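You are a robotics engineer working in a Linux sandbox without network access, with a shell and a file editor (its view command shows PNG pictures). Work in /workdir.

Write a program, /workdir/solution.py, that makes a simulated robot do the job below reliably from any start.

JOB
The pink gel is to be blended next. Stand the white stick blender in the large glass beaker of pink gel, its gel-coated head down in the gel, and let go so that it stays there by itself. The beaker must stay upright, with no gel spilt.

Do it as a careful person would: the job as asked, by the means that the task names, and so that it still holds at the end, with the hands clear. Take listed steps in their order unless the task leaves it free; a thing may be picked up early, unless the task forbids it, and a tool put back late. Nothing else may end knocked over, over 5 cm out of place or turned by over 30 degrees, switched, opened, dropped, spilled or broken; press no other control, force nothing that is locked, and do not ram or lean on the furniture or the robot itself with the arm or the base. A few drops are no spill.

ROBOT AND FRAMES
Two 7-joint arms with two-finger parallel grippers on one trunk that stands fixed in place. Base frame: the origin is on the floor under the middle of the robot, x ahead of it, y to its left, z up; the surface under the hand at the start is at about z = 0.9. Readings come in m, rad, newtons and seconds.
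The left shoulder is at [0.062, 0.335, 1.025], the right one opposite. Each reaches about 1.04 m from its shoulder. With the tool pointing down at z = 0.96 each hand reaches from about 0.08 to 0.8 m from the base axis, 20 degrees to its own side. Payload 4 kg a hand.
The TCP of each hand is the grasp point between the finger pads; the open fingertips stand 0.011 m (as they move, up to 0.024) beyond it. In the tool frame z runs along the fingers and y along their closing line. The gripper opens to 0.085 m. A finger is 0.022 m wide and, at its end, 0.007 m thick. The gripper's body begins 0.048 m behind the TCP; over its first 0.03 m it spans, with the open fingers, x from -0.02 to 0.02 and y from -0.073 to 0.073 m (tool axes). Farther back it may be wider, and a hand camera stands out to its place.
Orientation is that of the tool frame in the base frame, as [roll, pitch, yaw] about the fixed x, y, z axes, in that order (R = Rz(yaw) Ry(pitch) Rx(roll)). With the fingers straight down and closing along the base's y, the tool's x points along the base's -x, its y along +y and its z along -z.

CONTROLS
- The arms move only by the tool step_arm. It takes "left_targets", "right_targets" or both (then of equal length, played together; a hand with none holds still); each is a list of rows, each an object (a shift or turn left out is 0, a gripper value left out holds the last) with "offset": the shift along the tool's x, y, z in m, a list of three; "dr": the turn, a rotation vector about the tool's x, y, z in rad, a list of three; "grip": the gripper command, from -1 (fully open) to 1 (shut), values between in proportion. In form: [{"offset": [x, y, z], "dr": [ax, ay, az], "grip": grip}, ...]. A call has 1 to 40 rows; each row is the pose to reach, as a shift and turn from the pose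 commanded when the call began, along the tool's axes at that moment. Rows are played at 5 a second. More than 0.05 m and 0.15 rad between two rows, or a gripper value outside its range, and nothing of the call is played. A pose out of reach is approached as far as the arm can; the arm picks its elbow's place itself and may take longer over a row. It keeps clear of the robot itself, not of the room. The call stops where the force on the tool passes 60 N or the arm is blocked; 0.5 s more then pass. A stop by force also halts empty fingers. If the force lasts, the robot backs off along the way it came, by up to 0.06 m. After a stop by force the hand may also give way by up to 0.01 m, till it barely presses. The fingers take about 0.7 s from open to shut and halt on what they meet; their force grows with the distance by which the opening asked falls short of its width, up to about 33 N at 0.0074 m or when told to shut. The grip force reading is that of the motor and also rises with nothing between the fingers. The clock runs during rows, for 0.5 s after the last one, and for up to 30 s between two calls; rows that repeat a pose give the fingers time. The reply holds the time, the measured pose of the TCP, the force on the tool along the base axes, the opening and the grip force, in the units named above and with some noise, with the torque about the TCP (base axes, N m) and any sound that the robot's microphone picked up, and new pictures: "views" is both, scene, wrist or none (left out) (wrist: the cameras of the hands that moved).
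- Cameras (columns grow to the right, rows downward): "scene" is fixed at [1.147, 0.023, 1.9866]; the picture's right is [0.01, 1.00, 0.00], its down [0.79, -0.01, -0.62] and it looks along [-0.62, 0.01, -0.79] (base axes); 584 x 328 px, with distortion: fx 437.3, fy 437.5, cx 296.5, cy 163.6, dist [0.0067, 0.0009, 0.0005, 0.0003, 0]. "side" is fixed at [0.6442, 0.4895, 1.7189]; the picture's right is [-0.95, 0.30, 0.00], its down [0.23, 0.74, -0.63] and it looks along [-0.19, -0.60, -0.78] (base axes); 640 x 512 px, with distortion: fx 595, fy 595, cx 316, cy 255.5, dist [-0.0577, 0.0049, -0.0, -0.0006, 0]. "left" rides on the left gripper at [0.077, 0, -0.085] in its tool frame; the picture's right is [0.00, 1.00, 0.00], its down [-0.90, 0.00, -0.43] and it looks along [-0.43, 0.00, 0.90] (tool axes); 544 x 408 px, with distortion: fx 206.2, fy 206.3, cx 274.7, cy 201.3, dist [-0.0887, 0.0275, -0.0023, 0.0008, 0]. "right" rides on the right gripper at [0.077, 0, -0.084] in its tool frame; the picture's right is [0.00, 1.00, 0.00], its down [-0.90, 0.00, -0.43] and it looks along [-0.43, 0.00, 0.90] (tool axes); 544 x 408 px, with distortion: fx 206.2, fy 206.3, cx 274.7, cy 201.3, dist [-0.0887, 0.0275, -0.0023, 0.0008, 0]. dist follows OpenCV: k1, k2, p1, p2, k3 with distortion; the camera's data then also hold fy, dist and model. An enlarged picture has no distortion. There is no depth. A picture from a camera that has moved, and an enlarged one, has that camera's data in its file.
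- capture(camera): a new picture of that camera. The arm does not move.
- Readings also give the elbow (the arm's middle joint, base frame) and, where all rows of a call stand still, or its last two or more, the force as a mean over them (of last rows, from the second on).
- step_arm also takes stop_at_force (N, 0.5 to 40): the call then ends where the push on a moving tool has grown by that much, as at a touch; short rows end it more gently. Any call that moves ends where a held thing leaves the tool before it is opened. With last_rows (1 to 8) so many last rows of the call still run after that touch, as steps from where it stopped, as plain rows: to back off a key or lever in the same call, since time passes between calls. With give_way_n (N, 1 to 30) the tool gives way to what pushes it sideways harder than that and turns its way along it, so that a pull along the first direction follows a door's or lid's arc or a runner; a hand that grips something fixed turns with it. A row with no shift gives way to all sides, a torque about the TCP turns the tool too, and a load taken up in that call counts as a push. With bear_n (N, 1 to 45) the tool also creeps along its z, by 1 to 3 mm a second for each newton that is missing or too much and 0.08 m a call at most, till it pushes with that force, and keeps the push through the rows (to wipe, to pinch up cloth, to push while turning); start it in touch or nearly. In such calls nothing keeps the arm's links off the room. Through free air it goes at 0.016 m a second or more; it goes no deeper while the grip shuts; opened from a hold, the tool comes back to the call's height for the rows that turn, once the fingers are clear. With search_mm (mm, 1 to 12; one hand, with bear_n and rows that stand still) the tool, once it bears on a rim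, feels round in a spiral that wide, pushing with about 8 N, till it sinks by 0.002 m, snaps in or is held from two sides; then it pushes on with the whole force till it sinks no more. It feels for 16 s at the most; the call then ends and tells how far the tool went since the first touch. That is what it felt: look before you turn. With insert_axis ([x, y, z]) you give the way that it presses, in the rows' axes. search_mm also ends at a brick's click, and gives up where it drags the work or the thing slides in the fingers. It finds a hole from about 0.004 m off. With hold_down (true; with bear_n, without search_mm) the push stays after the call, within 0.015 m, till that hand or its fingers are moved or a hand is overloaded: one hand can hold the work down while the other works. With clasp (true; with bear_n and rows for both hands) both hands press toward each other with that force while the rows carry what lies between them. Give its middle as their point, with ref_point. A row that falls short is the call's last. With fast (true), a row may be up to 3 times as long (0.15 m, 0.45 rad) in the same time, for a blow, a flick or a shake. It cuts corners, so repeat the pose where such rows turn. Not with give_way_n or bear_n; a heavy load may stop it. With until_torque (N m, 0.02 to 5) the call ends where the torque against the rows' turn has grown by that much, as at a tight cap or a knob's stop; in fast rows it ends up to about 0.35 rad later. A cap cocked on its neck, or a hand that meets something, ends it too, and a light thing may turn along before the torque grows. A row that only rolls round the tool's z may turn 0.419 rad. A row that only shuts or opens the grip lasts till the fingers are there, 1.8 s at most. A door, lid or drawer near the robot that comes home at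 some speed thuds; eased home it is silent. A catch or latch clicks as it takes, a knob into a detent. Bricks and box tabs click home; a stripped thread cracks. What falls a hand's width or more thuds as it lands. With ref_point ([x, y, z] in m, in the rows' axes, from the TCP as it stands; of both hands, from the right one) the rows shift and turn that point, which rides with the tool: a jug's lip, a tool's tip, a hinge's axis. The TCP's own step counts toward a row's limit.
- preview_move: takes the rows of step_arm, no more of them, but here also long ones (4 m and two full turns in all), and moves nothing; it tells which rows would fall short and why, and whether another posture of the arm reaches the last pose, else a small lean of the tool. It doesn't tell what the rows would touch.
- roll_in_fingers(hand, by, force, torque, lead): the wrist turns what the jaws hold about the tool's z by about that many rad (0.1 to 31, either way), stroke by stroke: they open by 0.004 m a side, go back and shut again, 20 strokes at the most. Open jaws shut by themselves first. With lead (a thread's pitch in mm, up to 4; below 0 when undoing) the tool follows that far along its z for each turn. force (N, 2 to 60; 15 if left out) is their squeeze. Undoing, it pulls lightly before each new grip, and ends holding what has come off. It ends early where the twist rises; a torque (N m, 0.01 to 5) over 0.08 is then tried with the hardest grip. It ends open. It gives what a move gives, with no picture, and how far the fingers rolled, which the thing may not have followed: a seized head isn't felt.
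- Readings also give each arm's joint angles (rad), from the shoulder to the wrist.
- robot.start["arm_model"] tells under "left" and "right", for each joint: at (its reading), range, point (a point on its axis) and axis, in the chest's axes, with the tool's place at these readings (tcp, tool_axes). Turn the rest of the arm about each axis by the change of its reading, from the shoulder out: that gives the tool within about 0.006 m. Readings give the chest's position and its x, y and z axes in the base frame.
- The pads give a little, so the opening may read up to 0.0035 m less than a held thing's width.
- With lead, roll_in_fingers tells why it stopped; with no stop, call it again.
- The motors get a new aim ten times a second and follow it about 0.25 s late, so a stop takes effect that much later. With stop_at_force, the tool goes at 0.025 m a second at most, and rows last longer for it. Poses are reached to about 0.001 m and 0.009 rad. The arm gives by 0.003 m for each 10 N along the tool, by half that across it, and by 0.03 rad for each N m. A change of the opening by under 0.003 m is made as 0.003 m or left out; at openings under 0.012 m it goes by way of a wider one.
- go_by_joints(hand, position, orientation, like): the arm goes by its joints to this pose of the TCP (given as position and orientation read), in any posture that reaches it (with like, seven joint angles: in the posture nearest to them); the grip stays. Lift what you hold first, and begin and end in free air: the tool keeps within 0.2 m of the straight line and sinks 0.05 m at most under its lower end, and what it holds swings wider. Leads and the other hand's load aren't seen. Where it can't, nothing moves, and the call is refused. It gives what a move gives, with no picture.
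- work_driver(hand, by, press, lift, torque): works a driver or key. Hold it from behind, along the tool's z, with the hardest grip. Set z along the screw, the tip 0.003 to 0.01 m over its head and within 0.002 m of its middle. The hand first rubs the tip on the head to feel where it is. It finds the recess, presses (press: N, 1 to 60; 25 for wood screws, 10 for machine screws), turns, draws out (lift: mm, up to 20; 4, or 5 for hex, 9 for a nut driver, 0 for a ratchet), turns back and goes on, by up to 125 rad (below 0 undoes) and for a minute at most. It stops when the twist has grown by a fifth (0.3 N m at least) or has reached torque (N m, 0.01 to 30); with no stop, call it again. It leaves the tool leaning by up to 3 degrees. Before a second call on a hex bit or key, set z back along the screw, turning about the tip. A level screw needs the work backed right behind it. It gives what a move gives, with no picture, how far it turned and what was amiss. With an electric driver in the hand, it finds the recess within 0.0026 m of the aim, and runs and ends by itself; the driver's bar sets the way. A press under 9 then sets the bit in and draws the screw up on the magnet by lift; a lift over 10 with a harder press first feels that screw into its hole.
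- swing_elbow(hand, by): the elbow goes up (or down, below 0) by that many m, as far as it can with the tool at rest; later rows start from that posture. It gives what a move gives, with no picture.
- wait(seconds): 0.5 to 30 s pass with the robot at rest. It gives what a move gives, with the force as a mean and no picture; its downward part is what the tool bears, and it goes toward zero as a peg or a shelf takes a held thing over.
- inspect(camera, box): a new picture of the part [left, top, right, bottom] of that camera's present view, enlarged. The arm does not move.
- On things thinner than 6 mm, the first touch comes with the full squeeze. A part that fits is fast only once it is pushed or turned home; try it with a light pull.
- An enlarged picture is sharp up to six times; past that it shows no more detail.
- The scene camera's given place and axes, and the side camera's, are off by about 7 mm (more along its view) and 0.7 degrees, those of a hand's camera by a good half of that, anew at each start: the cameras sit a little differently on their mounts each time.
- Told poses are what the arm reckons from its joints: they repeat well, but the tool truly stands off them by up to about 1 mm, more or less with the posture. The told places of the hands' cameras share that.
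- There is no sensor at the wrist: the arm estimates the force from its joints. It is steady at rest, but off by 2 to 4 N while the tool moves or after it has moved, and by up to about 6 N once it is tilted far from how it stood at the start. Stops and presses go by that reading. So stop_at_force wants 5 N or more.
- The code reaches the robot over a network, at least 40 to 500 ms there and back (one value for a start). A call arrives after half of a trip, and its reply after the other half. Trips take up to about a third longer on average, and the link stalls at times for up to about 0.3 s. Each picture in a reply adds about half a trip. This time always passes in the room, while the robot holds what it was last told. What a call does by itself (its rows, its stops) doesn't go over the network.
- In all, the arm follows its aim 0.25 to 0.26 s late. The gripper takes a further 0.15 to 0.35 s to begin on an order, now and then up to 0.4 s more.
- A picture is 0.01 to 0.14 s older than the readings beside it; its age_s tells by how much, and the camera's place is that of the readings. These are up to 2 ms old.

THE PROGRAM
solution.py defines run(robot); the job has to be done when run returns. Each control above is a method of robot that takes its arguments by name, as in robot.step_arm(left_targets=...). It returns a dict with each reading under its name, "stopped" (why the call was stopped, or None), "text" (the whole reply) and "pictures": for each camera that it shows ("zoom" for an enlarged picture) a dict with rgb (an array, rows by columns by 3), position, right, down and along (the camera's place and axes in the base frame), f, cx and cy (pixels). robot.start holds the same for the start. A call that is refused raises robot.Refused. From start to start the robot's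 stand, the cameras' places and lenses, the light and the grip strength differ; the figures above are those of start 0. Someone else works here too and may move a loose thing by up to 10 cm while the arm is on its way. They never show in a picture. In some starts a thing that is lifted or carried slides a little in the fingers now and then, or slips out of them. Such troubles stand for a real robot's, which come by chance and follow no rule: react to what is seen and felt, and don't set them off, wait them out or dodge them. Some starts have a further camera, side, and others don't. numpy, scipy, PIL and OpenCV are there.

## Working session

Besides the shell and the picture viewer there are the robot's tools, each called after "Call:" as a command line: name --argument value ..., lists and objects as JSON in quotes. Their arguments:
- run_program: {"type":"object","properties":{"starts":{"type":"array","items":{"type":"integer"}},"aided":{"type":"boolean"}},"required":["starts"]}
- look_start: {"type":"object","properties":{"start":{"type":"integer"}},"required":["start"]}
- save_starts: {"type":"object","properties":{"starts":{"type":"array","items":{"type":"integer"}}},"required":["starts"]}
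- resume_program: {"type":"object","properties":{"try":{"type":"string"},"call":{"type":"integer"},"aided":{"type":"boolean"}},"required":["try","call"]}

Start 0 reads:
time: 0.0
left_position: [0.3509, 0.1367, 1.2234]
left_orientation: [3.14, -0.001, 3.14]
left_wrist_force: [0.0, 0.0, 0.0]
left_torque: [0.0, 0.0, 0.0]
left_opening: 0.0852
left_grasp_force: 0.0
left_joint angles: [0.391, 0.124, -0.234, 1.159, 0.03, 1.862, 2.527]
left_elbow: [0.1091, 0.3161, 1.4419]
right_position: [0.3403, -0.1606, 1.2506]
right_orientation: [3.141, 0.0, -3.142]
right_wrist_force: [0.0, 0.0, 0.0]
right_torque: [0.0, 0.0, 0.0]
right_opening: 0.0852
right_grasp_force: 0.0
right_joint angles: [0.403, 0.089, -0.161, 1.105, 0.016, 1.95, 2.585]
right_elbow: [0.0961, -0.321, 1.4441]
chest position: [0.0001, 0.0, 1.0247]
chest axes: [[1.0, 0.0, 0.0], [0.0, 1.0, 0.0], [0.0, 0.0, 1.0]]
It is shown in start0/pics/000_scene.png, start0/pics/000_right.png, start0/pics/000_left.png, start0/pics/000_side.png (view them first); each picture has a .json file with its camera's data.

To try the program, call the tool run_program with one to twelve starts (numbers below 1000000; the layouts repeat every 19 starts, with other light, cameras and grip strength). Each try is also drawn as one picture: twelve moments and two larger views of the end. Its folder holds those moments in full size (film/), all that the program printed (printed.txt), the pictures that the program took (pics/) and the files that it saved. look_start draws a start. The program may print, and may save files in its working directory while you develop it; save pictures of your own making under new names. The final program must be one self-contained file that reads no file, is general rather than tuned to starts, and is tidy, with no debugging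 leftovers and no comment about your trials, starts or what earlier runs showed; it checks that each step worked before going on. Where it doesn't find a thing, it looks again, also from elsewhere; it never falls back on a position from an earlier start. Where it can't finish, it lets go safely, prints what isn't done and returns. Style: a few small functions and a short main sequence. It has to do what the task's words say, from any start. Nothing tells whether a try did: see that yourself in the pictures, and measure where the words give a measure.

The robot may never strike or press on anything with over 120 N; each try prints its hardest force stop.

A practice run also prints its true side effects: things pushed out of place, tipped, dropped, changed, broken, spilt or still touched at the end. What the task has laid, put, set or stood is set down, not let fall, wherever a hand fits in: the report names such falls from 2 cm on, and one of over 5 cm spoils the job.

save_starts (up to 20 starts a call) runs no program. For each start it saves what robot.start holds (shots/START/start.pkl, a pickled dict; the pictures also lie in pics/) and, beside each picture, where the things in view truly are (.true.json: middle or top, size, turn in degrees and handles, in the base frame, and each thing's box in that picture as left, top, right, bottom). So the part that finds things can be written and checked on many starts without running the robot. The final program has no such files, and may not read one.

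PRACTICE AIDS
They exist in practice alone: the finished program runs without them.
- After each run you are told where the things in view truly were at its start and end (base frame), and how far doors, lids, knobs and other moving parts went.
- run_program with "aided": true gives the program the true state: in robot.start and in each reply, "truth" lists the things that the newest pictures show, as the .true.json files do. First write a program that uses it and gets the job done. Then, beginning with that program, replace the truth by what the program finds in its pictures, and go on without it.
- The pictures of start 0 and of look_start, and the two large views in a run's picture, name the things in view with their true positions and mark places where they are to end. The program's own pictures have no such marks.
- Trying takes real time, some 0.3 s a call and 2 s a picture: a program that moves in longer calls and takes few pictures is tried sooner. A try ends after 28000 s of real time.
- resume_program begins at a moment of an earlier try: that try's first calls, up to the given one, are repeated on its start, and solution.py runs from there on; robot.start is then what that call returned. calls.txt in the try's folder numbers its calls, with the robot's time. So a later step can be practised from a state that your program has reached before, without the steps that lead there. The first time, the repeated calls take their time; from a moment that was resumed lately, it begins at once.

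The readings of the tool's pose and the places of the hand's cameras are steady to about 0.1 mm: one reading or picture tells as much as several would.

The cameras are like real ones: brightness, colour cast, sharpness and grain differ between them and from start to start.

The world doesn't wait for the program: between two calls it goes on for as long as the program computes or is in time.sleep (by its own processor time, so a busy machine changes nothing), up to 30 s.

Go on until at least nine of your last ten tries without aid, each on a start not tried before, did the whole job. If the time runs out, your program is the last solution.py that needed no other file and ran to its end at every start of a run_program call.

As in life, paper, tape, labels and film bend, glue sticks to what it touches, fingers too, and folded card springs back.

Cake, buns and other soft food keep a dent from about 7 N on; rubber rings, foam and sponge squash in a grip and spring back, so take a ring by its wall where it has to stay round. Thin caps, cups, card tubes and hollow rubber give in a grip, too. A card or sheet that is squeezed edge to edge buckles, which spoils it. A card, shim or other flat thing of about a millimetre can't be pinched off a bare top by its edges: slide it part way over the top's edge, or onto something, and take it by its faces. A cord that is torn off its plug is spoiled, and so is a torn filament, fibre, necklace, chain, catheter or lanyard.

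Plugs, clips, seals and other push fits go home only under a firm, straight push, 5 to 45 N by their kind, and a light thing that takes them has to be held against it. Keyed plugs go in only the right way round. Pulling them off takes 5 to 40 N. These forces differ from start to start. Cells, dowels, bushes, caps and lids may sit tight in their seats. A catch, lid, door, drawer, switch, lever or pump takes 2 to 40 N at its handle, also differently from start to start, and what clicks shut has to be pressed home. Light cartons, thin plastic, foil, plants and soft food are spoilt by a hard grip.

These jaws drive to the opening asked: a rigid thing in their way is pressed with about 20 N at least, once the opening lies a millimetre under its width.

```bash
cd /workdir; ls -laR . | head -50; cat start0/pics/*.json; nproc; python3 -c "import cv2, scipy, numpy; print(cv2.__version__, scipy.__version__, numpy.__version__)"
```

```text
.:
total 16
drwxr-xr-x  4 agent agent 4096 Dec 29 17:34 .
drwxr-xr-x 22 root  root  4096 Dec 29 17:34 ..
drwxr-xr-x  2 agent agent 4096 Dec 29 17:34 pics
drwxr-xr-x  3 agent agent 4096 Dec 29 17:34 start0

./pics:
total 8
drwxr-xr-x 2 agent agent 4096 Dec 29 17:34 .
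drwxr-xr-x 4 agent agent 4096 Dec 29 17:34 ..

./start0:
total 12
drwxr-xr-x 3 agent agent 4096 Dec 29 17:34 .
drwxr-xr-x 4 agent agent 4096 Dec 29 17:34 ..
drwxr-xr-x 2 agent agent 4096 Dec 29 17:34 pics

./start0/pics:
total 1340
drwxr-xr-x 2 agent agent   4096 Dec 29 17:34 .
drwxr-xr-x 3 agent agent   4096 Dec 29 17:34 ..
-rw-r--r-- 1 agent agent    271 Jan  1  1970 000_left.json
-rw-r--r-- 1 agent agent 304006 Jan  1  1970 000_left.png
-rw-r--r-- 1 agent agent    275 Jan  1  1970 000_right.json
-rw-r--r-- 1 agent agent 341892 Jan  1  1970 000_right.png
-rw-r--r-- 1 agent agent    271 Jan  1  1970 000_scene.json
-rw-r--r-- 1 agent agent 273581 Jan  1  1970 000_scene.png
-rw-r--r-- 1 agent agent    274 Jan  1  1970 000_side.json
-rw-r--r-- 1 agent agent 420671 Jan  1  1970 000_side.png
{"position": [0.2733, 0.1365, 1.3093], "right": [0.002, 1.0, 0.0012], "down": [0.9037, -0.0023, 0.428], "along": [0.428, 0.0003, -0.9037], "f": 206.2, "cx": 274.7, "cy": 201.3, "fy": 206.3, "dist": [-0.0887, 0.0275, -0.0023, 0.0008, 0], "model": "radial", "age_s": 0.019}{"position": [0.2629, -0.1602, 1.335], "right": [0.0012, 1.0, 0.0006], "down": [0.9029, -0.0012, 0.4298], "along": [0.4298, -0.0001, -0.9029], "f": 206.2, "cx": 274.7, "cy": 201.3, "fy": 206.3, "dist": [-0.0887, 0.0275, -0.0023, 0.0008, 0], "model": "radial", "age_s": 0.025}{"position": [1.147, 0.023, 1.9866], "right": [0.015, 0.9999, 0.0], "down": [0.7866, -0.0118, -0.6173], "along": [-0.6172, 0.0092, -0.7867], "f": 437.3, "cx": 296.5, "cy": 163.6, "fy": 437.5, "dist": [0.0067, 0.0009, 0.0005, 0.0003, 0], "model": "radial", "age_s": 0.075}{"position": [0.6442, 0.4895, 1.7189], "right": [-0.9546, 0.2979, 0.0], "down": [0.2319, 0.743, -0.6279], "along": [-0.1871, -0.5994, -0.7783], "f": 595.0, "cx": 316.0, "cy": 255.5, "fy":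 595.0, "dist": [-0.0577, 0.0049, -0.0, -0.0006, 0], "model": "radial", "age_s": 0.059}2
4.12.0 1.16.1 2.3.5
```

View /workdir/start0/pics/000_scene.png

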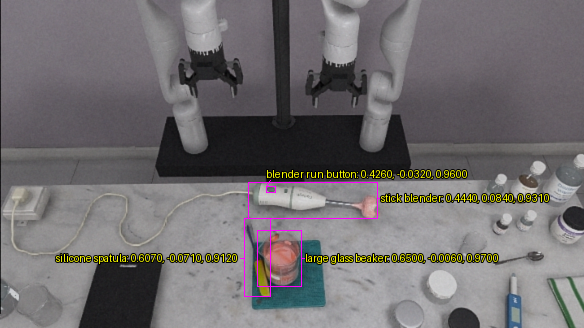

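View /workdir/start0/pics/000_right.png

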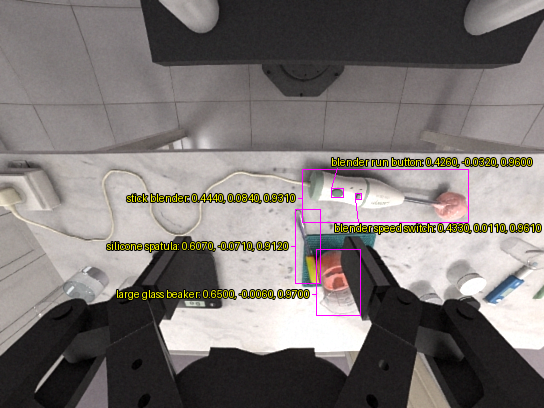

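View /workdir/start0/pics/000_left.png

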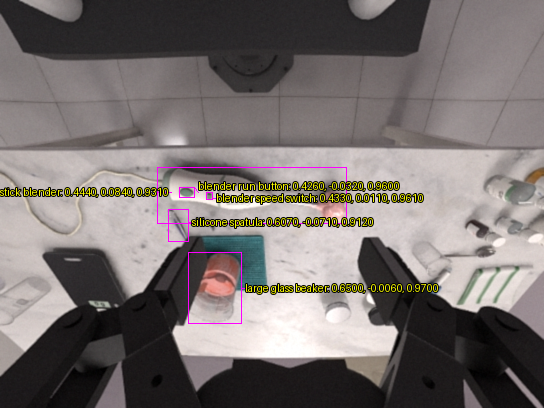

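View /workdir/start0/pics/000_side.png

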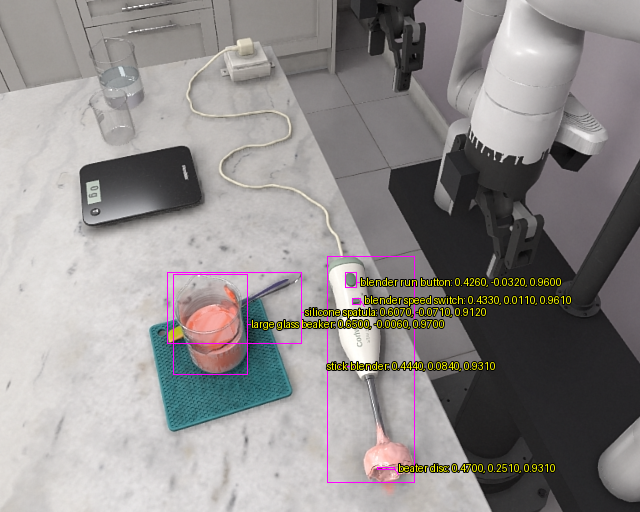

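Call:
save_starts --starts '[0,1,2,3,4,5,6,7,8,9,10,11,12,13,14,15,16,17,18]'

```text
shots/0: start.pkl, pics/000_scene.true.json, pics/000_right.true.json, pics/000_left.true.json, pics/000_side.true.json
shots/1: start.pkl, pics/000_scene.true.json, pics/000_right.true.json, pics/000_left.true.json, pics/000_side.true.json
shots/2: start.pkl, pics/000_scene.true.json, pics/000_right.true.json, pics/000_left.true.json, pics/000_side.true.json
shots/3: start.pkl, pics/000_scene.true.json, pics/000_right.true.json, pics/000_left.true.json, pics/000_side.true.json
shots/4: start.pkl, pics/000_scene.true.json, pics/000_right.true.json, pics/000_left.true.json, pics/000_side.true.json
shots/5: start.pkl, pics/000_scene.true.json, pics/000_right.true.json, pics/000_left.true.json, pics/000_side.true.json
shots/6: start.pkl, pics/000_scene.true.json, pics/000_right.true.json, pics/000_left.true.json, pics/000_side.true.json
shots/7: start.pkl, pics/000_scene.true.json, pics/000_right.true.json, pics/000_left.true.json, pics/000_side.true.json
shots/8: start.pkl, pics/000_scene.true.json, pics/000_right.true.json, pics/000_left.true.json, pics/000_side.true.json
shots/9: start.pkl, pics/000_scene.true.json, pics/000_right.true.json, pics/000_left.true.json, pics/000_side.true.json
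shots/10: start.pkl, pics/000_scene.true.json, pics/000_right.true.json, pics/000_left.true.json, pics/000_side.true.json
shots/11: start.pkl, pics/000_scene.true.json, pics/000_right.true.json, pics/000_left.true.json, pics/000_side.true.json
shots/12: start.pkl, pics/000_scene.true.json, pics/000_right.true.json, pics/000_left.true.json, pics/000_side.true.json
shots/13: start.pkl, pics/000_scene.true.json, pics/000_right.true.json, pics/000_left.true.json, pics/000_side.true.json
shots/14: start.pkl, pics/000_scene.true.json, pics/000_right.true.json, pics/000_left.true.json, pics/000_side.true.json
shots/15: start.pkl, pics/000_scene.true.json, pics/000_right.true.json, pics/000_left.true.json, pics/000_side.true.json
shots/16: start.pkl, pics/000_scene.true.json, pics/000_right.true.json, pics/000_left.true.json, pics/000_side.true.json
shots/17: start.pkl, pics/000_scene.true.json, pics/000_right.true.json, pics/000_left.true.json, pics/000_side.true.json
shots/18: start.pkl, pics/000_scene.true.json, pics/000_right.true.json, pics/000_left.true.json, pics/000_side.true.json
```

```bash
cd /workdir; ls shots/0 shots/0/pics; cat shots/0/pics/*.true.json; python3 -c "
import pickle
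s=pickle.load(open('shots/0/start.pkl','rb'))
for k,v in s.items():
    if k=='pictures':
        for c,p in v.items(): print(c,{a:(b if a!='rgb' else b.shape) for a,b in p.items()})
    else: print(k,':',v)
"
```

```text
shots/0:
pics
start.pkl

shots/0/pics:
000_left.json
000_left.png
000_left.true.json
000_right.json
000_right.png
000_right.true.json
000_scene.json
000_scene.png
000_scene.true.json
000_side.json
000_side.png
000_side.true.json
{"time_s": 0.0, "things": [{"name": "stick blender", "centre": [0.444, 0.084, 0.931], "size": [0.062, 0.062, 0.36], "yaw": 171.0, "tilt": 90, "foot_top_z": [0.9, 0.962], "box": [157, 167, 346, 223]}, {"name": "large glass beaker", "centre": [0.65, -0.006, 0.97], "size": [0.105, 0.092, 0.127], "yaw": 90.0, "tilt": 0, "foot_top_z": [0.906, 1.033], "box": [188, 252, 241, 323]}, {"name": "blender speed switch", "centre": [0.433, 0.011, 0.961], "handles": [[0.433, 0.011, 0.964]], "moves": "slides", "axis": [-0.15, -0.99, 0.0], "now": 0.0, "shut_open": [0.0, 0.013], "box": [206, 192, 212, 199]}, {"name": "blender run button", "centre": [0.426, -0.032, 0.96], "handles": [[0.426, -0.032, 0.963]], "moves": "slides", "axis": [0.0, 0.0, -1.0], "now": -0.0, "shut_open": [0.0, 0.003], "box": [179, 187, 194, 197]}, {"name": "beater disc", "centre": [0.47, 0.251, 0.931], "moves": "turns", "axis": [-0.15, -0.99, 0.0], "pivot": [0.47, 0.251, 0.931], "now": -0.0, "shut_open": [0.0, 360.0]}, {"name": "silicone spatula", "centre": [0.607, -0.071, 0.912], "size": [0.241, 0.025, 0.012], "yaw": 16.0, "tilt": 2, "foot_top_z": [0.902, 0.922], "box": [168, 209, 188, 241]}]}{"time_s": 0.0, "things": [{"name": "stick blender", "centre": [0.444, 0.084, 0.931], "size": [0.062, 0.062, 0.36], "yaw": 171.0, "tilt": 90, "foot_top_z": [0.9, 0.962], "box": [302,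 169, 468, 222]}, {"name": "large glass beaker", "centre": [0.65, -0.006, 0.97], "size": [0.105, 0.092, 0.127], "yaw": 90.0, "tilt": 0, "foot_top_z": [0.906, 1.033], "box": [316, 249, 360, 315]}, {"name": "blender speed switch", "centre": [0.433, 0.011, 0.961], "handles": [[0.433, 0.011, 0.964]], "moves": "slides", "axis": [-0.15, -0.99, 0.0], "now": 0.0, "shut_open": [0.0, 0.013], "box": [355, 193, 361, 199]}, {"name": "blender run button", "centre": [0.426, -0.032, 0.96], "handles": [[0.426, -0.032, 0.963]], "moves": "slides", "axis": [0.0, 0.0, -1.0], "now": -0.0, "shut_open": [0.0, 0.003], "box": [331, 188, 343, 197]}, {"name": "beater disc", "centre": [0.47, 0.251, 0.931], "moves": "turns", "axis": [-0.15, -0.99, 0.0], "pivot": [0.47, 0.251, 0.931], "now": -0.0, "shut_open": [0.0, 360.0]}, {"name": "silicone spatula", "centre": [0.607, -0.071, 0.912], "size": [0.241, 0.025, 0.012], "yaw": 16.0, "tilt": 2, "foot_top_z": [0.902, 0.922], "box": [295, 209, 320, 283]}]}{"time_s": 0.0, "things": [{"name": "stick blender", "centre": [0.444, 0.084, 0.931], "size": [0.062, 0.062, 0.36], "yaw": 171.0, "tilt": 90, "foot_top_z": [0.9, 0.962], "box": [248, 182, 377, 218]}, {"name": "large glass beaker", "centre": [0.65, -0.006, 0.97], "size": [0.105, 0.092, 0.127], "yaw": 90.0, "tilt": 0, "foot_top_z": [0.906, 1.033], "box": [257, 230, 301, 286]}, {"name": "blender speed switch", "centre": [0.433, 0.011, 0.961], "handles": [[0.433, 0.011, 0.964]], "moves": "slides", "axis": [-0.15, -0.99, 0.0], "now": 0.0, "shut_open": [0.0, 0.013]}, {"name": "blender run button", "centre": [0.426, -0.032, 0.96], "handles": [[0.426, -0.032, 0.963]], "moves": "slides", "axis": [0.0, 0.0, -1.0], "now": -0.0, "shut_open": [0.0, 0.003], "box": [266, 186, 275, 192]}, {"name": "beater disc", "centre":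 [0.47, 0.251, 0.931], "moves": "turns", "axis": [-0.15, -0.99, 0.0], "pivot": [0.47, 0.251, 0.931], "now": -0.0, "shut_open": [0.0, 360.0]}, {"name": "silicone spatula", "centre": [0.607, -0.071, 0.912], "size": [0.241, 0.025, 0.012], "yaw": 16.0, "tilt": 2, "foot_top_z": [0.902, 0.922], "box": [244, 218, 270, 296]}]}{"time_s": 0.0, "things": [{"name": "stick blender", "centre": [0.444, 0.084, 0.931], "size": [0.062, 0.062, 0.36], "yaw": 171.0, "tilt": 90, "foot_top_z": [0.9, 0.962], "box": [327, 256, 414, 482]}, {"name": "large glass beaker", "centre": [0.65, -0.006, 0.97], "size": [0.105, 0.092, 0.127], "yaw": 90.0, "tilt": 0, "foot_top_z": [0.906, 1.033], "box": [173, 274, 247, 374]}, {"name": "blender speed switch", "centre": [0.433, 0.011, 0.961], "handles": [[0.433, 0.011, 0.964]], "moves": "slides", "axis": [-0.15, -0.99, 0.0], "now": 0.0, "shut_open": [0.0, 0.013], "box": [352, 298, 360, 304]}, {"name": "blender run button", "centre": [0.426, -0.032, 0.96], "handles": [[0.426, -0.032, 0.963]], "moves": "slides", "axis": [0.0, 0.0, -1.0], "now": -0.0, "shut_open": [0.0, 0.003], "box": [345, 272, 356, 287]}, {"name": "beater disc", "centre": [0.47, 0.251, 0.931], "moves": "turns", "axis": [-0.15, -0.99, 0.0], "pivot": [0.47, 0.251, 0.931], "now": -0.0, "shut_open": [0.0, 360.0], "box": [377, 467, 394, 469]}, {"name": "silicone spatula", "centre": [0.607, -0.071, 0.912], "size": [0.241, 0.025, 0.012], "yaw": 16.0, "tilt": 2, "foot_top_z": [0.902, 0.922], "box": [167, 272, 301, 343]}]}stopped : None
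text : time: 0.0
left_position: [0.3509, 0.1367, 1.2234]
left_orientation: [3.14, -0.001, 3.14]
left_wrist_force: [0.0, 0.0, 0.0]
left_torque: [0.0, 0.0, 0.0]
left_opening: 0.0852
left_grasp_force: 0.0
left_joint angles: [0.391, 0.124, -0.234, 1.159, 0.03, 1.862, 2.527]
left_elbow: [0.1091, 0.3161, 1.4419]
right_position: [0.3403, -0.1606, 1.2506]
right_orientation: [3.141, 0.0, -3.142]
right_wrist_force: [0.0, 0.0, 0.0]
right_torque: [0.0, 0.0, 0.0]
right_opening: 0.0852
right_grasp_force: 0.0
right_joint angles: [0.403, 0.089, -0.161, 1.105, 0.016, 1.95, 2.585]
right_elbow: [0.0961, -0.321, 1.4441]
chest position: [0.0001, 0.0, 1.0247]
chest axes: [[1.0, 0.0, 0.0], [0.0, 1.0, 0.0], [0.0, 0.0, 1.0]]
time : 0.0
left_position : [0.3509, 0.1367, 1.2234]
left_orientation : [3.14, -0.001, 3.14]
left_wrist_force : [0.0, 0.0, 0.0]
left_torque : [0.0, 0.0, 0.0]
left_opening : 0.0852
left_grasp_force : 0.0
left_joint angles : [0.391, 0.124, -0.234, 1.159, 0.03, 1.862, 2.527]
left_elbow : [0.1091, 0.3161, 1.4419]
right_position : [0.3403, -0.1606, 1.2506]
right_orientation : [3.141, 0.0, -3.142]
right_wrist_force : [0.0, 0.0, 0.0]
right_torque : [0.0, 0.0, 0.0]
right_opening : 0.0852
right_grasp_force : 0.0
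right_joint angles : [0.403, 0.089, -0.161, 1.105, 0.016, 1.95, 2.585]
right_elbow : [0.0961, -0.321, 1.4441]
chest position : [0.0001, 0.0, 1.0247]
chest axes : [[1.0, 0.0, 0.0], [0.0, 1.0, 0.0], [0.0, 0.0, 1.0]]
scene {'position': array([1.147 , 0.023 , 1.9866]), 'right': array([0.015 , 0.9999, 0.    ]), 'down': array([ 0.7866, -0.0118, -0.6173]), 'along': array([-0.6172,  0.0092, -0.7867]), 'f': 437.3, 'cx': 296.5, 'cy': 163.6, 'fy': 437.5, 'dist': array([0.0067, 0.0009, 0.0005, 0.0003, 0.    ]), 'model': 'radial', 'age_s': 0.075, 'rgb': (328, 584, 3)}
right {'position': array([ 0.2629, -0.1602,  1.335 ]), 'right': array([1.2e-03, 1.0e+00, 6.0e-04]), 'down': array([ 0.9029, -0.0012,  0.4298]), 'along': array([ 4.298e-01, -1.000e-04, -9.029e-01]), 'f': 206.2, 'cx': 274.7, 'cy': 201.3, 'fy': 206.3, 'dist': array([-0.0887,  0.0275, -0.0023,  0.0008,  0.    ]), 'model': 'radial', 'age_s': 0.025, 'rgb': (408, 544, 3)}
left {'position': array([0.2733, 0.1365, 1.3093]), 'right': array([0.002 , 1.    , 0.0012]), 'down': array([ 0.9037, -0.0023,  0.428 ]), 'along': array([ 4.280e-01,  3.000e-04, -9.037e-01]), 'f': 206.2, 'cx': 274.7, 'cy': 201.3, 'fy': 206.3, 'dist': array([-0.0887,  0.0275, -0.0023,  0.0008,  0.    ]), 'model': 'radial', 'age_s': 0.019, 'rgb': (408, 544, 3)}
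side {'position': array([0.6442, 0.4895, 1.7189]), 'right': array([-0.9546,  0.2979,  0.    ]), 'down': array([ 0.2319,  0.743 , -0.6279]), 'along': array([-0.1871, -0.5994, -0.7783]), 'f': 595.0, 'cx': 316.0, 'cy': 255.5, 'fy': 595.0, 'dist': array([-0.0577,  0.0049, -0.    , -0.0006,  0.    ]), 'model': 'radial', 'age_s': 0.059, 'rgb': (512, 640, 3)}
arm_model : {'left': {'at': [0.39148, 0.12479, -0.23457, 1.15855, 0.03054, 1.86314, 2.52706], 'range': [[-3.05433, 3.05433], [-2.19911, 2.19911], [-3.05433, 3.05433], [0.03491, 2.53073], [-3.05433, 3.05433], [-2.04204, 2.04204], [-3.05433, 3.05433]], 'point': [[0.06, 0.33, -0.1284], [0.0621, 0.335, 0.0], [0.0887, 0.3309, 0.2087], [0.1091, 0.3157, 0.4177], [0.2684, 0.1952, 0.4776], [0.3512, 0.1365, 0.508], [0.3509, 0.1365, 0.3406]], 'axis': [[0.0, 0.0, -1.0], [0.3816, 0.9243, 0.0], [0.115, -0.0475, 0.9922], [0.5843, 0.811, -0.0289], [0.7821, -0.5532, 0.2868], [0.5774, 0.8164, 0.0003], [-0.001, 0.001, -1.0]], 'slides': [False, False, False, False, False, False, False], 'tcp': [0.3508, 0.1367, 0.1985], 'tool_axes': [[-1.0, 0.001, 0.001], [0.001, 1.0, 0.001], [-0.001, 0.001, -1.0]]}, 'right': {'at': [0.40265, 0.08919, -0.1604, 1.1041, 0.01536, 1.94883, 2.58483], 'range': [[-3.05433, 3.05433], [-2.19911, 2.19911], [-3.05433, 3.05433], [0.03491, 2.53073], [-3.05433, 3.05433], [-2.04204, 2.04204], [-3.05433, 3.05433]], 'point': [[0.06, -0.33, -0.1284], [0.0621, -0.3349, 0.0], [0.0818, -0.3335, 0.2095], [0.0957, -0.3207, 0.4192], [0.2567, -0.213, 0.4963], [0.3402, -0.1609, 0.5355], [0.3402, -0.1606, 0.368]], 'axis': [[0.0, 0.0, 1.0], [-0.3919, 0.92, 0.0], [-0.0819, -0.0349, -0.996], [-0.5332, 0.8459, 0.0142], [-0.7888, -0.491, -0.3697], [-0.5284, 0.849, 0.0], [-0.0006, -0.0004, 1.0]], 'slides': [False, False, False, False, False,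 False, False], 'tcp': [0.3403, -0.1606, 0.226], 'tool_axes': [[-1.0, 0.0, -0.0006], [0.0, 1.0, 0.0004], [0.0006, 0.0004, -1.0]]}}
```

```bash
cd /workdir; python3 -c "
import pickle,json,glob,numpy as np,cv2
ims=[]
for i in range(19):
    s=pickle.load(open(f'shots/{i}/start.pkl','rb'))
    T={}
    for f in glob.glob(f'shots/{i}/pics/*.true.json'):
        for t in json.load(open(f))['things']: T[t['name']]=t
    print(i,list(s['pictures']),s['left_position'],s['right_position'],s['chest position'], s['pictures']['scene']['position'],s['pictures']['scene']['rgb'].shape,s['pictures']['scene']['f'],s['pictures']['left']['rgb'].shape,s['pictures']['left']['f'])
    for n,t in T.items(): print('    ',n,t['centre'],t.get('size'),t.get('yaw'),t.get('tilt'),t.get('foot_top_z'))
    ims.append(cv2.resize(s['pictures']['scene']['rgb'][:,:,::-1],(584,328)))
ims.append(ims[0]*0)
for k in range(2):
    im=ims[k*10:k*10+10]+[ims[0]*0]*2
    cv2.imwrite(f'pics/sheet{k}.png',np.vstack([np.hstack(im[r*3:r*3+3]) for r in range(4)]))
"
```

```text
0 ['scene', 'right', 'left', 'side'] [0.3509, 0.1367, 1.2234] [0.3403, -0.1606, 1.2506] [0.0001, 0.0, 1.0247] [1.147  0.023  1.9866] (328, 584, 3) 437.3 (408, 544, 3) 206.2
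     stick blender [0.444, 0.084, 0.931] [0.062, 0.062, 0.36] 171.0 90 [0.9, 0.962]
     large glass beaker [0.65, -0.006, 0.97] [0.105, 0.092, 0.127] 90.0 0 [0.906, 1.033]
     blender speed switch [0.433, 0.011, 0.961] None None None None
     blender run button [0.426, -0.032, 0.96] None None None None
     beater disc [0.47, 0.251, 0.931] None None None None
     silicone spatula [0.607, -0.071, 0.912] [0.241, 0.025, 0.012] 16.0 2 [0.902, 0.922]
1 ['scene', 'right', 'left', 'side'] [0.337, 0.1674, 1.2234] [0.3503, -0.1375, 1.2236] [0.0002, -0.0001, 1.0248] [1.0284 0.0078 1.5372] (328, 584, 3) 411.9 (408, 544, 3) 206.2
     stick blender [0.394, 0.084, 0.931] [0.062, 0.062, 0.36] 171.0 90 [0.9, 0.962]
     large glass beaker [0.6, -0.006, 0.97] [0.105, 0.092, 0.127] 90.0 0 [0.906, 1.033]
     blender run button [0.376, -0.032, 0.96] None None None None
     blender speed switch [0.383, 0.011, 0.961] None None None None
     beater disc [0.42, 0.251, 0.931] None None None None
     silicone spatula [0.557, -0.071, 0.912] [0.241, 0.025, 0.012] 16.0 2 [0.902, 0.922]
     silicone mat [0.605, 0.014, 0.903] [0.185, 0.185, 0.006] 92.0 0 [0.9, 0.906]
2 ['scene', 'right', 'left', 'side'] [0.3597, 0.1084, 1.2233] [0.3197, -0.1982, 1.2235] [0.0, -0.0, 1.0248] [0.5469 0.5002 1.6903] (328, 584, 3) 430.7 (408, 544, 3) 206.2
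     stick blender [0.394, 0.034, 0.931] [0.062, 0.062, 0.36] 171.0 90 [0.9, 0.962]
     large glass beaker [0.6, -0.056, 0.97] [0.105, 0.092, 0.127] 90.0 0 [0.906, 1.033]
     blender run button [0.376, -0.082, 0.96] None None None None
     blender speed switch [0.383, -0.039, 0.961] None None None None
     beater disc [0.42, 0.201, 0.931] None None None None
     silicone spatula [0.557, -0.121, 0.912] [0.241, 0.025, 0.012] 16.0 2 [0.902, 0.922]
     silicone mat [0.605, -0.036, 0.903] [0.185, 0.185, 0.006] 92.0 0 [0.9, 0.906]
3 ['scene', 'right', 'left', 'side'] [0.3548, 0.1249, 1.2235] [0.3375, -0.1661, 1.2232] [0.0, 0.0, 1.0247] [0.6262 0.5707 1.65  ] (328, 584, 3) 418.2 (408, 544, 3) 206.2
     stick blender [0.444, 0.084, 0.931] [0.062, 0.062, 0.36] 171.0 90 [0.9, 0.962]
     large glass beaker [0.65, -0.006, 0.97] [0.105, 0.092, 0.127] 90.0 0 [0.906, 1.033]
     blender speed switch [0.433, 0.011, 0.961] None None None None
     blender run button [0.426, -0.032, 0.96] None None None None
     beater disc [0.47, 0.251, 0.931] None None None None
     silicone spatula [0.607, -0.071, 0.912] [0.241, 0.025, 0.012] 16.0 2 [0.902, 0.922]
4 ['scene', 'right', 'left', 'side'] [0.3487, 0.1433, 1.223] [0.3382, -0.1665, 1.2235] [0.0001, -0.0, 1.0249] [ 0.7059 -0.3057  1.7234] (328, 584, 3) 437.3 (408, 544, 3) 206.2
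     stick blender [0.394, 0.084, 0.931] [0.062, 0.062, 0.36] 171.0 90 [0.9, 0.962]
     large glass beaker [0.6, -0.006, 0.97] [0.105, 0.092, 0.127] 90.0 0 [0.906, 1.033]
     blender speed switch [0.383, 0.011, 0.961] None None None None
     blender run button [0.376, -0.032, 0.96] None None None None
     beater disc [0.42, 0.251, 0.931] None None None None
     silicone spatula [0.557, -0.071, 0.912] [0.241, 0.025, 0.012] 16.0 2 [0.902, 0.922]
     silicone mat [0.605, 0.014, 0.903] [0.185, 0.185, 0.006] 92.0 0 [0.9, 0.906]
     blender cord [0.437, -0.463, 0.908] None None None None
5 ['scene', 'right', 'left', 'side'] [0.3661, 0.0856, 1.2233] [0.3419, -0.1568, 1.2235] [0.0001, 0.0001, 1.0247] [0.6219 0.475  1.7099] (328, 584, 3) 437.3 (408, 544, 3) 206.2
     stick blender [0.394, 0.034, 0.931] [0.062, 0.062, 0.36] 171.0 90 [0.9, 0.962]
     large glass beaker [0.6, -0.056, 0.97] [0.105, 0.092, 0.127] 90.0 0 [0.906, 1.033]
     blender run button [0.376, -0.082, 0.96] None None None None
     blender speed switch [0.383, -0.039, 0.961] None None None None
     beater disc [0.42, 0.201, 0.931] None None None None
     silicone spatula [0.557, -0.121, 0.912] [0.241, 0.025, 0.012] 16.0 2 [0.902, 0.922]
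     silicone mat [0.605, -0.036, 0.903] [0.185, 0.185, 0.006] 92.0 0 [0.9, 0.906]
6 ['scene', 'right', 'left', 'side'] [0.3507, 0.1369, 1.2234] [0.3449, -0.1502, 1.2237] [-0.0, 0.0, 1.0247] [ 1.0488 -0.0202  1.5765] (328, 584, 3) 406.4 (408, 544, 3) 206.2
     stick blender [0.444, 0.084, 0.931] [0.062, 0.062, 0.36] 171.0 90 [0.9, 0.962]
     large glass beaker [0.65, -0.006, 0.97] [0.105, 0.092, 0.127] 90.0 0 [0.906, 1.033]
     blender run button [0.426, -0.032, 0.96] None None None None
     blender speed switch [0.433, 0.011, 0.961] None None None None
     beater disc [0.47, 0.251, 0.931] None None None None
     silicone spatula [0.607, -0.071, 0.912] [0.241, 0.025, 0.012] 16.0 2 [0.902, 0.922]
7 ['scene', 'right', 'left', 'side'] [0.3516, 0.1332, 1.2231] [0.3374, -0.1667, 1.2237] [0.0, -0.0002, 1.0249] [0.5457 0.6251 1.5982] (328, 584, 3) 391.2 (408, 544, 3) 206.2
     stick blender [0.394, 0.084, 0.931] [0.062, 0.062, 0.36] 171.0 90 [0.9, 0.962]
     large glass beaker [0.6, -0.006, 0.97] [0.105, 0.092, 0.127] 90.0 0 [0.906, 1.033]
     blender speed switch [0.383, 0.011, 0.961] None None None None
     blender run button [0.376, -0.032, 0.96] None None None None
     beater disc [0.42, 0.251, 0.931] None None None None
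     silicone spatula [0.557, -0.071, 0.912] [0.241, 0.025, 0.012] 16.0 2 [0.902, 0.922]
     silicone mat [0.605, 0.014, 0.903] [0.185, 0.185, 0.006] 92.0 0 [0.9, 0.906]
     blender cord [0.436, -0.463, 0.908] None None None None
8 ['scene', 'right', 'left', 'side'] [0.3651, 0.0928, 1.2232] [0.3438, -0.1517, 1.2237] [-0.0001, -0.0001, 1.0247] [0.7106 0.4779 1.666 ] (328, 584, 3) 437.3 (408, 544, 3) 206.2
     stick blender [0.394, 0.034, 0.931] [0.062, 0.062, 0.36] 171.0 90 [0.9, 0.962]
     large glass beaker [0.6, -0.056, 0.97] [0.105, 0.092, 0.127] 90.0 0 [0.906, 1.033]
     blender run button [0.376, -0.082, 0.96] None None None None
     blender speed switch [0.383, -0.039, 0.961] None None None None
     beater disc [0.42, 0.201, 0.931] None None None None
     silicone spatula [0.557, -0.121, 0.912] [0.241, 0.025, 0.012] 16.0 2 [0.902, 0.922]
     silicone mat [0.605, -0.036, 0.903] [0.185, 0.185, 0.006] 92.0 0 [0.9, 0.906]
9 ['scene', 'right', 'left', 'side'] [0.3289, 0.1823, 1.2543] [0.3507, -0.1358, 1.2235] [0.0, -0.0, 1.0249] [1.1306 0.1249 2.0017] (328, 584, 3) 437.3 (408, 544, 3) 206.2
     stick blender [0.444, 0.084, 0.931] [0.062, 0.062, 0.36] 171.0 90 [0.9, 0.962]
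     large glass beaker [0.65, -0.006, 0.97] [0.105, 0.092, 0.127] 90.0 0 [0.906, 1.033]
     blender run button [0.426, -0.032, 0.96] None None None None
     blender speed switch [0.433, 0.011, 0.961] None None None None
     silicone spatula [0.607, -0.071, 0.912] [0.241, 0.025, 0.012] 16.0 2 [0.902, 0.922]
10 ['scene', 'right', 'left', 'side'] [0.3382, 0.164, 1.2239] [0.3533, -0.1289, 1.2233] [-0.0, 0.0001, 1.0248] [1.0203 0.1691 1.5434] (328, 584, 3) 436.4 (408, 544, 3) 206.2
     stick blender [0.394, 0.084, 0.931] [0.062, 0.062, 0.36] 171.0 90 [0.9, 0.962]
     large glass beaker [0.6, -0.006, 0.97] [0.105, 0.092, 0.127] 90.0 0 [0.906, 1.033]
     blender run button [0.376, -0.032, 0.96] None None None None
     blender speed switch [0.383, 0.011, 0.961] None None None None
     beater disc [0.42, 0.251, 0.931] None None None None
     silicone spatula [0.557, -0.071, 0.912] [0.241, 0.025, 0.012] 16.0 2 [0.902, 0.922]
     silicone mat [0.605, 0.014, 0.903] [0.185, 0.185, 0.006] 92.0 0 [0.9, 0.906]
11 ['scene', 'right', 'left', 'side'] [0.3597, 0.1102, 1.2235] [0.3337, -0.1736, 1.2236] [0.0002, -0.0001, 1.0247] [0.6493 0.6251 1.5123] (328, 584, 3) 406.1 (408, 544, 3) 206.2
     stick blender [0.394, 0.034, 0.931] [0.062, 0.062, 0.36] 171.0 90 [0.9, 0.962]
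     large glass beaker [0.6, -0.056, 0.97] [0.105, 0.092, 0.127] 90.0 0 [0.906, 1.033]
     blender run button [0.376, -0.082, 0.96] None None None None
     blender speed switch [0.383, -0.039, 0.961] None None None None
     beater disc [0.42, 0.201, 0.931] None None None None
     silicone spatula [0.557, -0.121, 0.912] [0.241, 0.025, 0.012] 16.0 2 [0.902, 0.922]
     silicone mat [0.605, -0.036, 0.903] [0.185, 0.185, 0.006] 92.0 0 [0.9, 0.906]
12 ['scene', 'right', 'left', 'side'] [0.3345, 0.1718, 1.224] [0.3618, -0.1022, 1.2234] [-0.0001, -0.0, 1.0246] [0.9628 0.1607 1.633 ] (328, 584, 3) 435.9 (408, 544, 3) 206.2
     stick blender [0.394, 0.084, 0.931] [0.062, 0.062, 0.36] 171.0 90 [0.9, 0.962]
     large glass beaker [0.6, -0.006, 0.97] [0.105, 0.092, 0.127] 90.0 0 [0.906, 1.033]
     blender run button [0.376, -0.032, 0.96] None None None None
     blender speed switch [0.383, 0.011, 0.961] None None None None
     silicone spatula [0.557, -0.071, 0.912] [0.241, 0.025, 0.012] 16.0 2 [0.902, 0.922]
     silicone mat [0.605, 0.014, 0.903] [0.185, 0.185, 0.006] 92.0 0 [0.9, 0.906]
13 ['scene', 'right', 'left', 'side'] [0.3461, 0.1476, 1.2235] [0.3455, -0.1492, 1.2234] [0.0001, -0.0001, 1.0249] [0.9635 0.0637 1.6389] (328, 584, 3) 421.4 (408, 544, 3) 206.2
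     stick blender [0.394, 0.034, 0.931] [0.062, 0.062, 0.36] 171.0 90 [0.9, 0.962]
     large glass beaker [0.6, -0.056, 0.97] [0.105, 0.092, 0.127] 90.0 0 [0.906, 1.033]
     blender run button [0.376, -0.082, 0.96] None None None None
     blender speed switch [0.383, -0.039, 0.961] None None None None
     silicone spatula [0.557, -0.121, 0.912] [0.241, 0.025, 0.012] 16.0 2 [0.902, 0.922]
     silicone mat [0.605, -0.036, 0.903] [0.185, 0.185, 0.006] 92.0 0 [0.9, 0.906]
14 ['scene', 'right', 'left', 'side'] [0.3554, 0.1239, 1.2234] [0.337, -0.168, 1.2491] [0.0001, -0.0001, 1.0248] [0.7605 0.5926 1.502 ] (328, 584, 3) 417.3 (408, 544, 3) 206.2
     stick blender [0.394, 0.084, 0.931] [0.062, 0.062, 0.36] 171.0 90 [0.9, 0.962]
     large glass beaker [0.6, -0.006, 0.97] [0.105, 0.092, 0.127] 90.0 0 [0.906, 1.033]
     blender speed switch [0.383, 0.011, 0.961] None None None None
     blender run button [0.376, -0.032, 0.96] None None None None
     beater disc [0.42, 0.251, 0.931] None None None None
     silicone spatula [0.557, -0.071, 0.912] [0.241, 0.025, 0.012] 16.0 2 [0.902, 0.922]
     silicone mat [0.605, 0.014, 0.903] [0.185, 0.185, 0.006] 92.0 0 [0.9, 0.906]
15 ['scene', 'right', 'left', 'side'] [0.3527, 0.1319, 1.223] [0.3216, -0.1951, 1.223] [-0.0002, -0.0002, 1.0248] [ 0.9591 -0.11    1.6197] (328, 584, 3) 399.8 (408, 544, 3) 206.2
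     stick blender [0.394, 0.034, 0.931] [0.062, 0.062, 0.36] 171.0 90 [0.9, 0.962]
     large glass beaker [0.6, -0.056, 0.97] [0.105, 0.092, 0.127] 90.0 0 [0.906, 1.033]
     blender run button [0.376, -0.082, 0.96] None None None None
     beater disc [0.42, 0.201, 0.931] None None None None
     blender speed switch [0.383, -0.039, 0.961] None None None None
     silicone spatula [0.557, -0.121, 0.912] [0.241, 0.025, 0.012] 16.0 2 [0.902, 0.922]
     silicone mat [0.605, -0.036, 0.903] [0.185, 0.185, 0.006] 92.0 0 [0.9, 0.906]
16 ['scene', 'right', 'left', 'side'] [0.3528, 0.1316, 1.2234] [0.3532, -0.13, 1.2229] [0.0001, -0.0002, 1.0247] [1.0315 0.1135 1.5354] (328, 584, 3) 426.1 (408, 544, 3) 206.2
     stick blender [0.394, 0.084, 0.931] [0.062, 0.062, 0.36] 171.0 90 [0.9, 0.962]
     large glass beaker [0.6, -0.006, 0.97] [0.105, 0.092, 0.127] 90.0 0 [0.906, 1.033]
     blender run button [0.376, -0.032, 0.96] None None None None
     blender speed switch [0.383, 0.011, 0.961] None None None None
     silicone spatula [0.557, -0.071, 0.912] [0.241, 0.025, 0.012] 16.0 2 [0.902, 0.922]
     silicone mat [0.605, 0.014, 0.903] [0.185, 0.185, 0.006] 92.0 0 [0.9, 0.906]
17 ['scene', 'right', 'left', 'side'] [0.3466, 0.1471, 1.223] [0.3298, -0.179, 1.2238] [0.0, 0.0001, 1.0247] [1.0629 0.2268 1.9935] (328, 584, 3) 437.3 (408, 544, 3) 206.2
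     stick blender [0.394, 0.034, 0.931] [0.062, 0.062, 0.36] 171.0 90 [0.9, 0.962]
     large glass beaker [0.6, -0.056, 0.97] [0.105, 0.092, 0.127] 90.0 0 [0.906, 1.033]
     blender run button [0.376, -0.082, 0.96] None None None None
     blender speed switch [0.383, -0.039, 0.961] None None None None
     silicone spatula [0.557, -0.121, 0.912] [0.241, 0.025, 0.012] 16.0 2 [0.902, 0.922]
     silicone mat [0.605, -0.036, 0.903] [0.185, 0.185, 0.006] 92.0 0 [0.9, 0.906]
18 ['scene', 'right', 'left', 'side'] [0.3642, 0.0971, 1.2231] [0.3467, -0.1464, 1.2232] [-0.0001, -0.0001, 1.0249] [1.0362 0.1985 1.5041] (328, 584, 3) 437.3 (408, 544, 3) 206.2
     stick blender [0.394, 0.034, 0.931] [0.062, 0.062, 0.36] 171.0 90 [0.9, 0.962]
     large glass beaker [0.6, -0.056, 0.97] [0.105, 0.092, 0.127] 90.0 0 [0.906, 1.033]
     blender run button [0.376, -0.082, 0.96] None None None None
     blender speed switch [0.383, -0.039, 0.961] None None None None
     silicone spatula [0.557, -0.121, 0.912] [0.241, 0.025, 0.012] 16.0 2 [0.902, 0.922]
     silicone mat [0.605, -0.036, 0.903] [0.185, 0.185, 0.006] 92.0 0 [0.9, 0.906]
```

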